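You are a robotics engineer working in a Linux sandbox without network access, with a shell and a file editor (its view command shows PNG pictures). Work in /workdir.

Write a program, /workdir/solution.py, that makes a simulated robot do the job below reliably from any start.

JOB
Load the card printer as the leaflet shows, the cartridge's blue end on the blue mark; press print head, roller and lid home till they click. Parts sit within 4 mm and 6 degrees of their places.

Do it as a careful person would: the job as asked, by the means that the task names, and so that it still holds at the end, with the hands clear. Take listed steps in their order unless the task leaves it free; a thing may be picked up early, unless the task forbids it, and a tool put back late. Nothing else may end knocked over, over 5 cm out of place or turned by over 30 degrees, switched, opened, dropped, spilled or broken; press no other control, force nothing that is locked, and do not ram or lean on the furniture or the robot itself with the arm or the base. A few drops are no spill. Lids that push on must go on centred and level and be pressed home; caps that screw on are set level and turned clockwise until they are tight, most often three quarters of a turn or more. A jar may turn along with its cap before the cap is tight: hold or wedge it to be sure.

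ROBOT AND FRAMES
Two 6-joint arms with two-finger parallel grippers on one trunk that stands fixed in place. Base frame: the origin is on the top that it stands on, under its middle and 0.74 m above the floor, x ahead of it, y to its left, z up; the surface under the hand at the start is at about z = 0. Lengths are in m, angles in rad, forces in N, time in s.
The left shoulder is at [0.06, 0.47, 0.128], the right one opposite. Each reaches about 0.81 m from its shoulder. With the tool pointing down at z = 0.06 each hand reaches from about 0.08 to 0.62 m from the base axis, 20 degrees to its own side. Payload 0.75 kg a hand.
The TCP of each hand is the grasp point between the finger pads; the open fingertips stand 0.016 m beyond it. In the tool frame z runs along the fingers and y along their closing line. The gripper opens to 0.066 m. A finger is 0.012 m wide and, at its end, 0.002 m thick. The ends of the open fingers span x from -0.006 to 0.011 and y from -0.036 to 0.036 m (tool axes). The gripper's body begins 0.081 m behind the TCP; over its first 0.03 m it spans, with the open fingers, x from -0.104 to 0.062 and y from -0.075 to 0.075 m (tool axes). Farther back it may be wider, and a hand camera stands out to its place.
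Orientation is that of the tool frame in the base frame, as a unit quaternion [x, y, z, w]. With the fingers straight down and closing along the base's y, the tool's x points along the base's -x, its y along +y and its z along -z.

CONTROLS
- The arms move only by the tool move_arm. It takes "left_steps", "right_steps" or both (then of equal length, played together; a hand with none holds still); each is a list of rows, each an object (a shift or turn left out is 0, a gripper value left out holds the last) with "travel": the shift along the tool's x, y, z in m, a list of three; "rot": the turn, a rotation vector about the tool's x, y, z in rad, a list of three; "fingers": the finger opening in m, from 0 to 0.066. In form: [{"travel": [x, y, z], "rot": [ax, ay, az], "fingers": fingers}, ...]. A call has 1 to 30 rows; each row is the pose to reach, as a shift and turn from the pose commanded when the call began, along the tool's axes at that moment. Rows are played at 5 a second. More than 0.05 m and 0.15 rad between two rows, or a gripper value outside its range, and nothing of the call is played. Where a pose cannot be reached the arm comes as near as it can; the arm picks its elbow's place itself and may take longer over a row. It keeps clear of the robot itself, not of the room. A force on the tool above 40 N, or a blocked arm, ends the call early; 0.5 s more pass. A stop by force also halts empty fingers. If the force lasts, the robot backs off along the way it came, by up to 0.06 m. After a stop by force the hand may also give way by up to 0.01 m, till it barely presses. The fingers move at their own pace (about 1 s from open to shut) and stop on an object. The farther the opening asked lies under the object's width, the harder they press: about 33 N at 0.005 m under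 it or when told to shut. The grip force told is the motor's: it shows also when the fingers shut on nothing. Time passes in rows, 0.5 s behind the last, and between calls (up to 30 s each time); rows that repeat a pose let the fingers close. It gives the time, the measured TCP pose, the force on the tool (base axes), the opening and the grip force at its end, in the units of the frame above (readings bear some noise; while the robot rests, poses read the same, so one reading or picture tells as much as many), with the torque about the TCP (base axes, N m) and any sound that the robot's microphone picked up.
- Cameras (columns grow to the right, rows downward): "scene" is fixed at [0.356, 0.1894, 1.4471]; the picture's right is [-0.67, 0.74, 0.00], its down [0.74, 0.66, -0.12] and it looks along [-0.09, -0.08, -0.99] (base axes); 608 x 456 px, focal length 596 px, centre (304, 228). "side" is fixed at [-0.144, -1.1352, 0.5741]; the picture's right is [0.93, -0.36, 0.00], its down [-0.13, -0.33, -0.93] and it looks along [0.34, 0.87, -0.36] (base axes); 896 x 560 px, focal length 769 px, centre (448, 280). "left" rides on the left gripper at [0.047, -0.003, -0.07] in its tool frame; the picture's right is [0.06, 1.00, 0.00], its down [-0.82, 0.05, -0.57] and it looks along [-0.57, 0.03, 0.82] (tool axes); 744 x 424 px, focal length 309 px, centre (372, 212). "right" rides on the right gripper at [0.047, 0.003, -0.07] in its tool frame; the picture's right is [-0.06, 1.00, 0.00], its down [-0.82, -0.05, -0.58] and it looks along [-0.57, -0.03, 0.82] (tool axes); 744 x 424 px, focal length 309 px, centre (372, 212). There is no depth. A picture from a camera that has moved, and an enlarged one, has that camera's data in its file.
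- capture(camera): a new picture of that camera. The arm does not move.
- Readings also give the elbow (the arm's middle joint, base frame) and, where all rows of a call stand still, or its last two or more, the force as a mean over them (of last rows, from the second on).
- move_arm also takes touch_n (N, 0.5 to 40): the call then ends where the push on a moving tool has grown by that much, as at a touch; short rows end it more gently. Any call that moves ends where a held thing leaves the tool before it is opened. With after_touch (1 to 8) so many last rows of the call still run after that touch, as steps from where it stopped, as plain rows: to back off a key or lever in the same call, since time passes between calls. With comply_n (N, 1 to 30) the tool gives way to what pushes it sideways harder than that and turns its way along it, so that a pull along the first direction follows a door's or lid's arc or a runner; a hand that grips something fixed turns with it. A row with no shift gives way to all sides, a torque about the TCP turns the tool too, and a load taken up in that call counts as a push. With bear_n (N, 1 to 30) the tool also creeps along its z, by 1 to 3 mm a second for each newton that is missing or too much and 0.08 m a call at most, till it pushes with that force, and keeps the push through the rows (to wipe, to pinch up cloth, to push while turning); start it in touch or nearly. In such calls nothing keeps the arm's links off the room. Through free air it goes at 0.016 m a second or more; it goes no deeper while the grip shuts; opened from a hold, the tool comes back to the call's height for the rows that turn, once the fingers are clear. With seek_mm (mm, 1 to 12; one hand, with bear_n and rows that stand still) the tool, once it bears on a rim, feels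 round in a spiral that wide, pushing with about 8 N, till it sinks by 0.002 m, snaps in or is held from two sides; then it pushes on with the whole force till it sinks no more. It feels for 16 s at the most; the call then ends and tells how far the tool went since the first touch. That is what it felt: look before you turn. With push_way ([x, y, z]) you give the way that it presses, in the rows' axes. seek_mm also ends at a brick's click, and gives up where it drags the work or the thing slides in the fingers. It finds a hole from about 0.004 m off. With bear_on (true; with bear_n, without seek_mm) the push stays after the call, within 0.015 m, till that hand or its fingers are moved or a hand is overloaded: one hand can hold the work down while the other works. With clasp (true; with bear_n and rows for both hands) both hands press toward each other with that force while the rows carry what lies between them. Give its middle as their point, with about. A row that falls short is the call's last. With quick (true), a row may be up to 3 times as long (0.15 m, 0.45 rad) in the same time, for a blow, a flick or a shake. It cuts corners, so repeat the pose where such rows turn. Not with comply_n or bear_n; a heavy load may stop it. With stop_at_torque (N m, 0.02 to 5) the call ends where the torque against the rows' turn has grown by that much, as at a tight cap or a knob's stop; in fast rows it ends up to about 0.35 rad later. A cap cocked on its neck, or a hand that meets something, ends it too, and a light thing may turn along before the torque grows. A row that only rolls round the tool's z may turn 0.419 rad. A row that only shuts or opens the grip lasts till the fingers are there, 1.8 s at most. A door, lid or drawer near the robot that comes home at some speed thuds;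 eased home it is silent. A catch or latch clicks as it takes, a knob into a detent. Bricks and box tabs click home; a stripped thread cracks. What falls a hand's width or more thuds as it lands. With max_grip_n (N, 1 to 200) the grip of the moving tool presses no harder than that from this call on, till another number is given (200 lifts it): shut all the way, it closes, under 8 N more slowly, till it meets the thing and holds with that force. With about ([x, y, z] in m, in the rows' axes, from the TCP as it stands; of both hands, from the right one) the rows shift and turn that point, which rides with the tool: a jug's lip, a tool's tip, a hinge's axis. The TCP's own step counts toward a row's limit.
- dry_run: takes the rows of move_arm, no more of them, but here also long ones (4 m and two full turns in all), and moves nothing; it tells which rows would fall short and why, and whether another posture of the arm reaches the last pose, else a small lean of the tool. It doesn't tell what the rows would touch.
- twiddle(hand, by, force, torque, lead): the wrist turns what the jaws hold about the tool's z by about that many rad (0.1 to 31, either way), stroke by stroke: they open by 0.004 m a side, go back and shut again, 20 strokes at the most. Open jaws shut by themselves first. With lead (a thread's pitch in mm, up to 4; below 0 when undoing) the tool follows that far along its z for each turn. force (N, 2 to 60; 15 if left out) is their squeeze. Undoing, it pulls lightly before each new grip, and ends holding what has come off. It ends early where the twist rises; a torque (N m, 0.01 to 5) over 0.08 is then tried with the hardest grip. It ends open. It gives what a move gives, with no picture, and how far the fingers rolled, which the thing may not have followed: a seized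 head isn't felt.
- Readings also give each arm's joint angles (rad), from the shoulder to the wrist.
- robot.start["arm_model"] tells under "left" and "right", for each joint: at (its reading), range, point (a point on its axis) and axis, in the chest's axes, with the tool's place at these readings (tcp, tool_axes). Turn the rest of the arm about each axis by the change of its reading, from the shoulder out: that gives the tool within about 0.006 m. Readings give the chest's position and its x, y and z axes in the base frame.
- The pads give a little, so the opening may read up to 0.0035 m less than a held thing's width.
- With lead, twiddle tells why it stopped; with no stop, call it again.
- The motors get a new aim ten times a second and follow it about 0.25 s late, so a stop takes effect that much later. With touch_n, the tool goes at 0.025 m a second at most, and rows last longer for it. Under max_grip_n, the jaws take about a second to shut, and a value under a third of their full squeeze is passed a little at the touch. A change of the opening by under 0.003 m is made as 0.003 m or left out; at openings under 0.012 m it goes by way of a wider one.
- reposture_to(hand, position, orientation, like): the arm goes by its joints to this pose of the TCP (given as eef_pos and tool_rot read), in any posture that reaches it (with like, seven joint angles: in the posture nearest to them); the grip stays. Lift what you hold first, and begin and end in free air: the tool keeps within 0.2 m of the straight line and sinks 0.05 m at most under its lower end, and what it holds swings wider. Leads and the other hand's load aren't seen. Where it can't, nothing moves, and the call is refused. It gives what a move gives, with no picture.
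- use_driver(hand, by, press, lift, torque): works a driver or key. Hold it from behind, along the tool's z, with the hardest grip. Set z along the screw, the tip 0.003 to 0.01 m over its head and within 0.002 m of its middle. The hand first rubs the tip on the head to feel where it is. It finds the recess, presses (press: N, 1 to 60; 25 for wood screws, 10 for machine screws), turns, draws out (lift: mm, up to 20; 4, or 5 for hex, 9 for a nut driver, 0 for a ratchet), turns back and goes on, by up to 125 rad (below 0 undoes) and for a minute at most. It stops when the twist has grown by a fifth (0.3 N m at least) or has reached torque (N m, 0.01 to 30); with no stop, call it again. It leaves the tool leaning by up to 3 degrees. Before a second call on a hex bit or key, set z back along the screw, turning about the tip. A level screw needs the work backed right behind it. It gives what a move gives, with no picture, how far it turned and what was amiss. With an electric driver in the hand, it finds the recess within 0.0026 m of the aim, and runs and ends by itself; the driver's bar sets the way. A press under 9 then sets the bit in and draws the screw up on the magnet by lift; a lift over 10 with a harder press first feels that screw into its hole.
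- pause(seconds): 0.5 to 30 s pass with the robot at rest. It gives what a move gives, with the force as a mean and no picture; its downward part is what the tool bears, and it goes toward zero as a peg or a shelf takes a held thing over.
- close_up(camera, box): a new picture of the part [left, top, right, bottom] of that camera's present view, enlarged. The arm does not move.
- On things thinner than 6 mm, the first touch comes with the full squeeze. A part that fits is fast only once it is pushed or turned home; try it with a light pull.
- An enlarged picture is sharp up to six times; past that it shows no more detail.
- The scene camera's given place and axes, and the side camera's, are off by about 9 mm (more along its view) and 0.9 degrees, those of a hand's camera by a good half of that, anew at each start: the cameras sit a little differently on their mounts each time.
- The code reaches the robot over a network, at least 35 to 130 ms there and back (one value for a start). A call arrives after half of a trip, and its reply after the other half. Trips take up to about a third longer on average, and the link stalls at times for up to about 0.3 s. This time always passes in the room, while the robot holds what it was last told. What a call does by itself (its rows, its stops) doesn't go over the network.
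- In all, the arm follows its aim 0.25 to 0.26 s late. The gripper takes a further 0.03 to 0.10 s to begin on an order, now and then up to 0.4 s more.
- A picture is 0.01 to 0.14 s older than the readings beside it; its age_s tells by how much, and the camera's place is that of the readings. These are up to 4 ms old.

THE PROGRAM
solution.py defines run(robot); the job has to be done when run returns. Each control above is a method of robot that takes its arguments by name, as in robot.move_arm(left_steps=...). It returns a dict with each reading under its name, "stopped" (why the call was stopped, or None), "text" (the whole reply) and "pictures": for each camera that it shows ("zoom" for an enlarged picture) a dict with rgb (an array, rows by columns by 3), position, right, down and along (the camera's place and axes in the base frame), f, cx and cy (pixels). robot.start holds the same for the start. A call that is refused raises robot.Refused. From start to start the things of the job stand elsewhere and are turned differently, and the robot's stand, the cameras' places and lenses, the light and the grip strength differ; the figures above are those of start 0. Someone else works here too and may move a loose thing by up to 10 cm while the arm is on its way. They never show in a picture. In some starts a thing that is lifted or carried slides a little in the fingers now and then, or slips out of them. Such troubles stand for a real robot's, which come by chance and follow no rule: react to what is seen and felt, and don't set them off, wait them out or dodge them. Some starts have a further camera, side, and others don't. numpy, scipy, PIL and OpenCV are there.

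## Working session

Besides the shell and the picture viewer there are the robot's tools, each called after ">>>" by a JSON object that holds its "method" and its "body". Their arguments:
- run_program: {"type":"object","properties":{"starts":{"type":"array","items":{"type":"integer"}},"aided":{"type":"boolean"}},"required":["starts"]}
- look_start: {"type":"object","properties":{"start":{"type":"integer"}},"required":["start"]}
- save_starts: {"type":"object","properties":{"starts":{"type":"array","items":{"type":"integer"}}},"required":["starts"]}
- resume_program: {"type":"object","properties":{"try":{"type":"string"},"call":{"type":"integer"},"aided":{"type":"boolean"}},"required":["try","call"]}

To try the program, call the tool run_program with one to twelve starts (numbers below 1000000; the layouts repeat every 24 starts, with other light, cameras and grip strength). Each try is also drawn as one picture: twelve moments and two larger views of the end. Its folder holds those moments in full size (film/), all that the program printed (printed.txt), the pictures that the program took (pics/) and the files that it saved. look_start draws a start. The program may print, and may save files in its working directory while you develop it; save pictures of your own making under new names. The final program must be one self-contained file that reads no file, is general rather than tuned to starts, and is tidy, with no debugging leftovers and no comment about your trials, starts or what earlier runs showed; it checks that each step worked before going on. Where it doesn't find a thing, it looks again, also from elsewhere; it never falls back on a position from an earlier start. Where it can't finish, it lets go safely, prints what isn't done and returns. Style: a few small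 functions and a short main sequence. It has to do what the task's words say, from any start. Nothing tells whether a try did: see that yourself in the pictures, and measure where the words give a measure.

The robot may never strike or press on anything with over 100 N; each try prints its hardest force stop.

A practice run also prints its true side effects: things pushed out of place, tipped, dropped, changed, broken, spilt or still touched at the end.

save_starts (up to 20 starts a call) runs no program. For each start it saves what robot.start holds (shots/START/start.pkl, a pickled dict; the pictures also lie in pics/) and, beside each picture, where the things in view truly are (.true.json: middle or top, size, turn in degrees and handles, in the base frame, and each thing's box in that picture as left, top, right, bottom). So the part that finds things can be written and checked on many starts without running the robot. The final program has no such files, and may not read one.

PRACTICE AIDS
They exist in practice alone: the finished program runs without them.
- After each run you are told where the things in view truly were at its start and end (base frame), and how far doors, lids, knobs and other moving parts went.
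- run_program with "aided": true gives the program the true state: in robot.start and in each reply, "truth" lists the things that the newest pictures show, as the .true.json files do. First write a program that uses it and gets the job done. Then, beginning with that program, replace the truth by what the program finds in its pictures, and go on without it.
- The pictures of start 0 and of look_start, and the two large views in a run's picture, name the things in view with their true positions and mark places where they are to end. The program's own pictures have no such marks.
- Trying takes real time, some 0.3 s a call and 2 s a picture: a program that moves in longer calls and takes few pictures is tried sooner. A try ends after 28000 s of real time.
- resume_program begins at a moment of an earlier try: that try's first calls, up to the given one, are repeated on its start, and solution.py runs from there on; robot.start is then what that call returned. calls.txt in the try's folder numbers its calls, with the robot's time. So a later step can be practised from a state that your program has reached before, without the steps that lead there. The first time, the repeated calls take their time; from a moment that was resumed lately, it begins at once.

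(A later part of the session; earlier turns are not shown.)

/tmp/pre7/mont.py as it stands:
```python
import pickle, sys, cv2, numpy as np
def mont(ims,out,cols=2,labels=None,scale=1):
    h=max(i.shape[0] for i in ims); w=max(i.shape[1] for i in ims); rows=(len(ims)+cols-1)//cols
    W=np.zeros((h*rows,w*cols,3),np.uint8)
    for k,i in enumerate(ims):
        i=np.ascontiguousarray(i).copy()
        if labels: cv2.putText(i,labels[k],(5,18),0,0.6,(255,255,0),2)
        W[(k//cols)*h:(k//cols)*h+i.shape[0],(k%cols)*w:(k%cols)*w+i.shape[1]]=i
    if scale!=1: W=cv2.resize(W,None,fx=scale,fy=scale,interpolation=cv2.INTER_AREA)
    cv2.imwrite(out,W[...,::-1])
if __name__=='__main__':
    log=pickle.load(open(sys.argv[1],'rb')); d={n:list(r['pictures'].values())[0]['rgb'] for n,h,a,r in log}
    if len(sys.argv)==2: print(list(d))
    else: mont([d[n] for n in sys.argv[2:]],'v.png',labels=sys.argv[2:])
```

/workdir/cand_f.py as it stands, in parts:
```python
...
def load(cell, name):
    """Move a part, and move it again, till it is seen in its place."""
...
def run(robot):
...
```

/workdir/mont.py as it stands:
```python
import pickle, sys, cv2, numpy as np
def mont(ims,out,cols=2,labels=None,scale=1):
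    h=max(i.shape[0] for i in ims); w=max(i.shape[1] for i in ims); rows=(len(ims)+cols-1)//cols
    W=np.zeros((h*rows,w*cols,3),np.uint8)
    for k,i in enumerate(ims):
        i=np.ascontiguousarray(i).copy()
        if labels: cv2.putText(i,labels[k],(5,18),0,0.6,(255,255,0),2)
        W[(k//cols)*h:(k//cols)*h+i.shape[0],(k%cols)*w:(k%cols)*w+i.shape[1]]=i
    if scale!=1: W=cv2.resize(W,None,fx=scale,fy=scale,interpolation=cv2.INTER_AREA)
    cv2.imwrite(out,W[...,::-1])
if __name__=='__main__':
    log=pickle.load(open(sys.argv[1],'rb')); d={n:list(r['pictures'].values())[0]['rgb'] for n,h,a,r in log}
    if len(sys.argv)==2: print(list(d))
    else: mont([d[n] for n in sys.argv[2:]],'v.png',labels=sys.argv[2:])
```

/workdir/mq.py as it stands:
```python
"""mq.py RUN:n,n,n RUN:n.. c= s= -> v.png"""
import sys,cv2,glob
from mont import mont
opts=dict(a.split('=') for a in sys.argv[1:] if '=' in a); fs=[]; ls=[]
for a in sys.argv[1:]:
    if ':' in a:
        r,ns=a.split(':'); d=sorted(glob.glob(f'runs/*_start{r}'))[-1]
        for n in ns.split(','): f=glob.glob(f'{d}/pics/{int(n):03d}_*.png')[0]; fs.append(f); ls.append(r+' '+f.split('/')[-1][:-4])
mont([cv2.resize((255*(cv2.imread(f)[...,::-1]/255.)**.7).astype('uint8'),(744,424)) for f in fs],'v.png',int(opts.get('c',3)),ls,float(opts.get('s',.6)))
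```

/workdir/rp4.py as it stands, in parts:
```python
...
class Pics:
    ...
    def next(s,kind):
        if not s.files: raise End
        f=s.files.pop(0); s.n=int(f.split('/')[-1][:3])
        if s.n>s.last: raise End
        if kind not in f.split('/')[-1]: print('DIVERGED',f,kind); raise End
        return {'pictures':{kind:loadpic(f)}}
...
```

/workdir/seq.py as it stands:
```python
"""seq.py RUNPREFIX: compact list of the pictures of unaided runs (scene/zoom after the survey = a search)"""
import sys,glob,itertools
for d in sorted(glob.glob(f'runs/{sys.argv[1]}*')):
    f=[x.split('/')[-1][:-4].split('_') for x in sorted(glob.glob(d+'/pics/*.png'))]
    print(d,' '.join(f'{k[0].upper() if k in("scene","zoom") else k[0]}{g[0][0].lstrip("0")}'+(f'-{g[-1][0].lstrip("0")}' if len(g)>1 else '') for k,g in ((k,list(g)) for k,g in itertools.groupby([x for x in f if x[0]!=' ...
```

```bash
cd /workdir; python3 seq.py 065; python3 seq.py 066; cat runs/06[3-6]_start*/printed.txt; python3 - <<'E'
import glob,subprocess
A=[]
for d in sorted(glob.glob('runs/06[56]*')):
    f=[x.split('/')[-1][:-4] for x in sorted(glob.glob(d+'/pics/*.png'))]
    for i,x in enumerate(f):
        if 'scene' in x and int(x[:3])>41:
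            nxt=next(y for y in f[i:] if 'left' in y or 'right' in y)
            A.append(d.split('start')[1]+':'+','.join(y[:3] for y in (f[i-2],f[i-1],f[i+1],nxt)))
print(A)
for k in range(0,len(A),6):
    subprocess.run(['python3','mq.py',*A[k:k+6],'c=4','s=.62']); subprocess.run(['cp','v.png',f'v{k//6+1}.png'])
E
```

```text
runs/065_start210231 S1 l2 r3 S7 Z8-23 l26-28 r32-35 S38-39 r43-97 l103-201 r208-236 l243-274 r280-346 l350-352 r356-388 l392-414 r419-455
runs/065_start498299 S1 l2 r3 S7 Z8-23 l26-28 r32-35 S38-39 l43-84 S96 Z97 l101-107 S110 Z111 l115-201 r207-235 l242-270 r277-349 l353-373 r378-413 l417-438 r443-477
runs/065_start553742 S1 l2 r3 S7 Z8-21 l24-26 r30-33 S36-37 l40-217 r222-296 l300-321 r325-356 l359-381 r385-421
runs/065_start572563 S1 l2 r3 S7 Z8-23 l26-28 r32-35 S38-39 l43-297 r302-346 S350 Z351 r355-389 l394-418 r424-491
runs/065_start803393 S1 l2 r3 S7 Z8-23 l26-28 r32-35 S38-39 l44-243 r247-272 l277-307 r313-337 l343-367 r374-384 S392 Z393 r396-438 l441-464 r470-498 l505
runs/066_start282217 S1 l2 r3 S7 Z8-22 l25-27 r31-34 S37-38 l41-106 r113-196 l203-241 r246-314 l317-337 r342-371 l375-398 r403-432
runs/066_start510468 S1 l2 r3 S7 Z8-24 l27-29 r33-36 S39-40 l43-223 S230 Z231 r234 l241-304 r309-403 l407-428 r433-465
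runs/066_start715414 S1 l2 r3 S7 Z8-23 l26-28 r32-35 S38-39 l42-76 S79 Z80-81 l85-171 r177-207 l214-240 r245-311 l317-337 r341-368 l371-393 r398-433
runs/066_start719925 S1 l2 r3 S7 Z8-22 l25-27 r31-34 S37-38 l41-305 r311-373 l377-419 r424-453 l457-484 r489-521
runs/066_start829940 S1 l2 r3 S7 Z8-22 l25-27 r31-34 S37-38 l42-270 r274 S276 Z277-278 r280-302 l307-335 r341-367 l373-397 r403-435 l439-460 r465-494 l501
['498299:081,084,097,101', '498299:105,107,111,115', '572563:342,346,351,355', '803393:379,384,393,396', '510468:221,223,231,234', '715414:068,076,080,085', '829940:270,274,277,280']
```

```bash
cd /workdir && python3 mq.py 829940:274,277,280 498299:270,277 c=3 s=.8
```

```text
(no output)
```

View /workdir/v1.png

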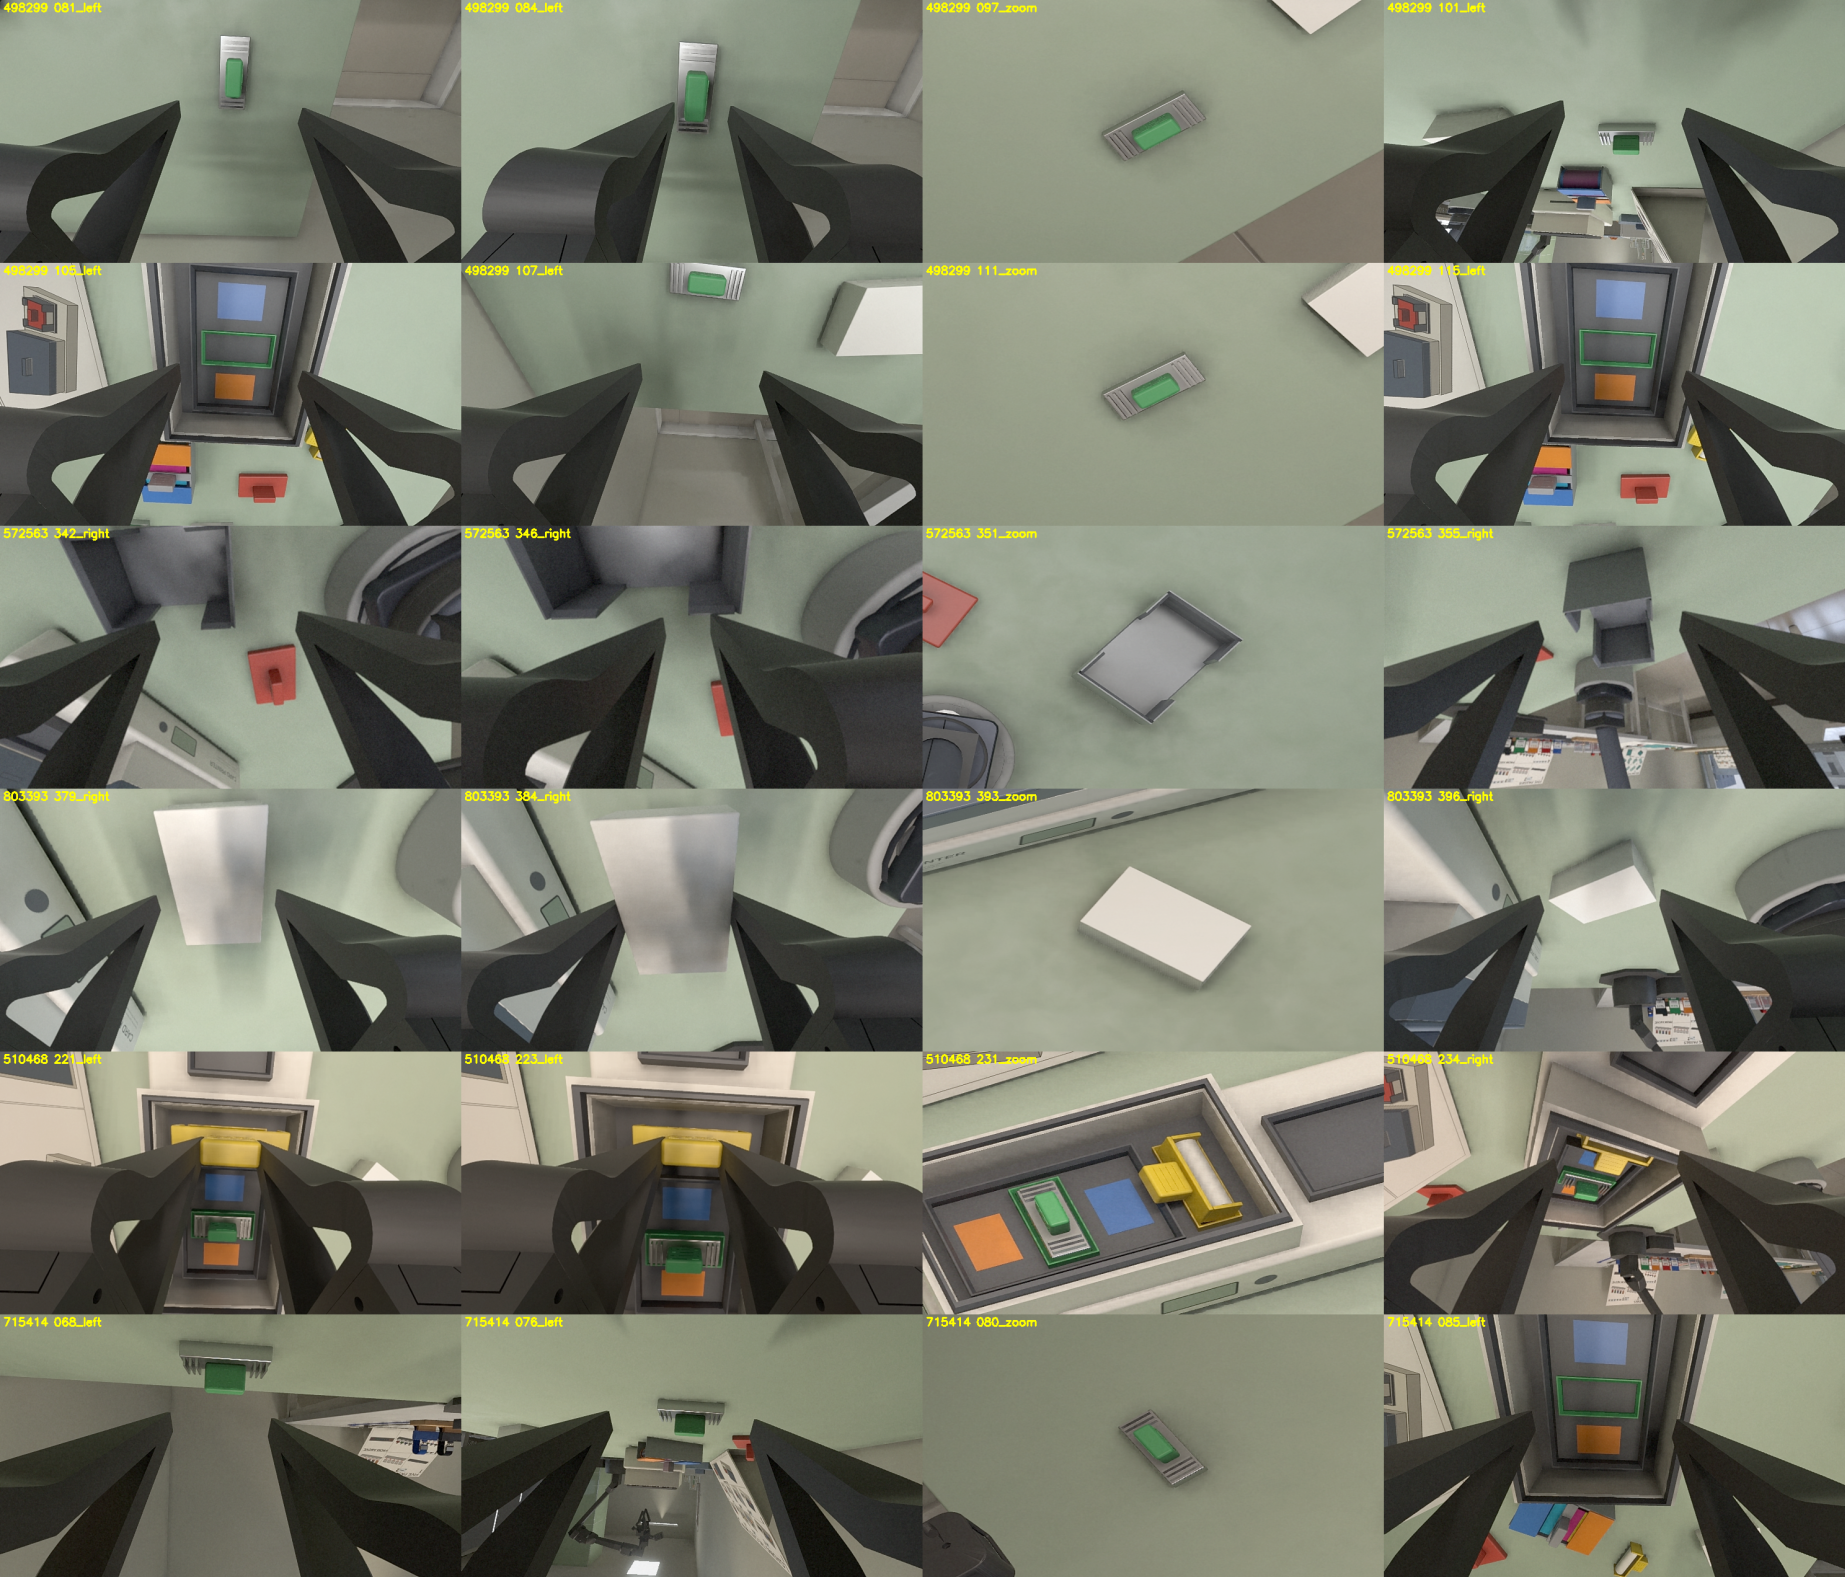

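View /workdir/v.png

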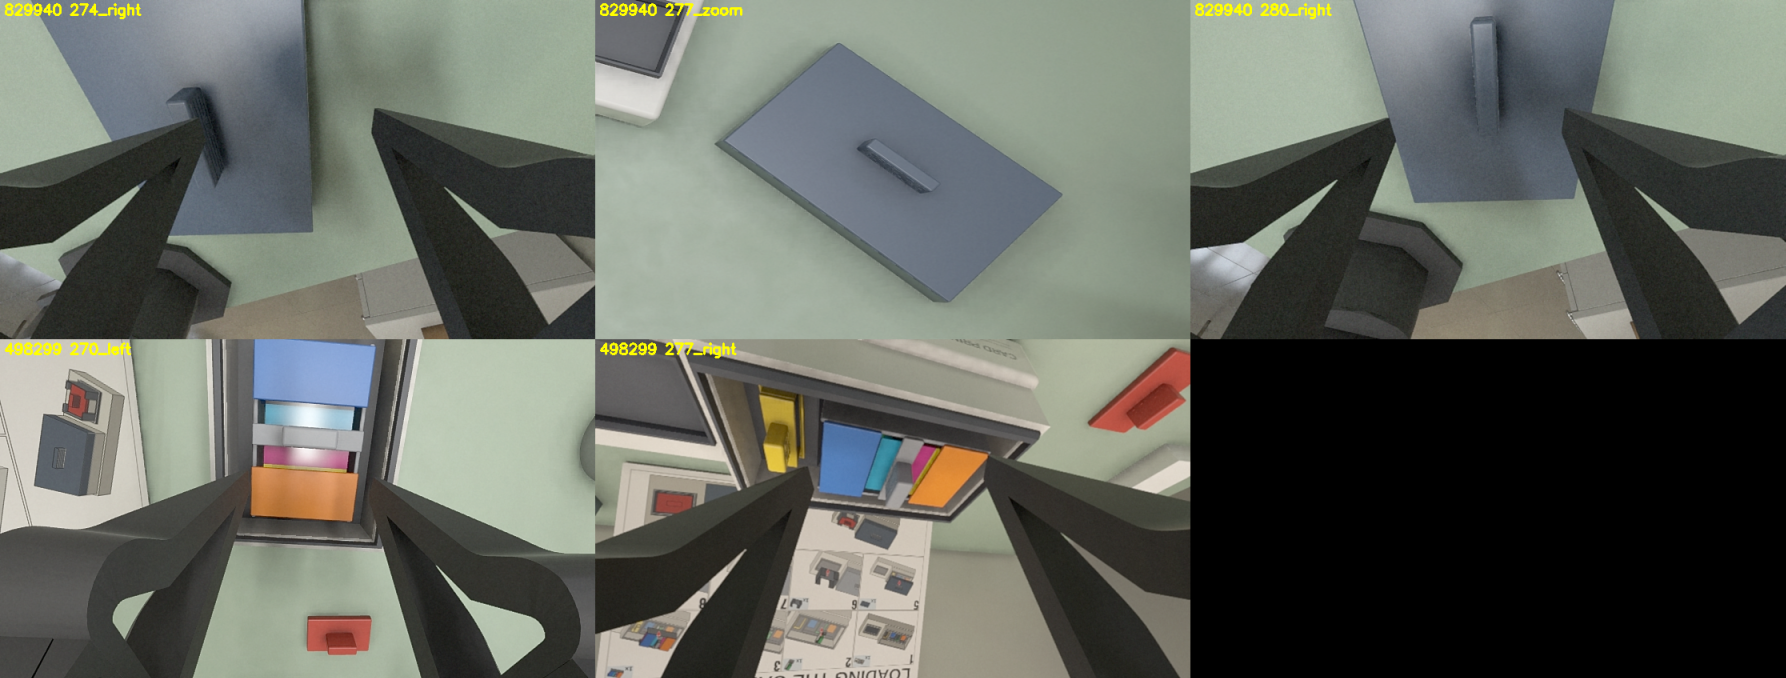

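```bash
cd /workdir && python3 - <<'E'
import glob,json
def show(st,a,b):
    d=sorted(glob.glob(f'runs/*_start{st}'))[-1]
    calls=[l.split() for l in open(d+'/calls.txt')]
    fs=iter(f for f in sorted(glob.glob(d+'/pics/*.json')) if '/000_' not in f); on=False; t=0; o=[]
    for c in calls:
        dt=float(c[1])-t; t=float(c[1])
        if c[-1] in('capture','close_up'):
            f=next(fs); n=int(f.split('/')[-1][:3]); on=on or n==a
            if on: o.append(f'[{n} z{json.load(open(f))["position"][2]:.3f}]')
            if n>=b: break
        elif on: o.append(f'{dt:.1f}')
    print(st,*o)
for x in ((498299,84,96),(715414,42,79),(803393,384,392),(510468,223,230)): show(*x)
E
cmp solution.py cand_f.py && for d in runs/06[3-6]_start*; do cmp solution.py $d/solution.py; done && echo "solution.py = the tried version"; ls -d runs/06[3-6]_start* | sed 's/.*start//' | awk '{print $1%24}' | sort -nu | wc -l
```

```text
498299 [84 z0.129] 2.5 2.2 2.2 1.5 1.2 2.2 1.5 1.6 4.3 [96 z1.193]
715414 [42 z0.155] 1.6 1.3 [45 z0.126] 2.2 2.1 1.6 1.1 1.8 [53 z0.170] 8.6 1.9 [57 z0.092] 1.8 [59 z0.042] 1.8 1.1 1.2 0.9 1.8 1.7 [68 z0.059] 6.6 7.9 5.8 2.3 [76 z0.072] 7.2 [79 z1.470]
803393 [384 z0.157] 7.5 2.2 2.2 1.6 7.0 2.0 [392 z1.574]
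510468 [223 z0.214] 2.2 2.2 1.8 1.8 6.8 1.6 [230 z1.236]
solution.py = the tried version
24
```

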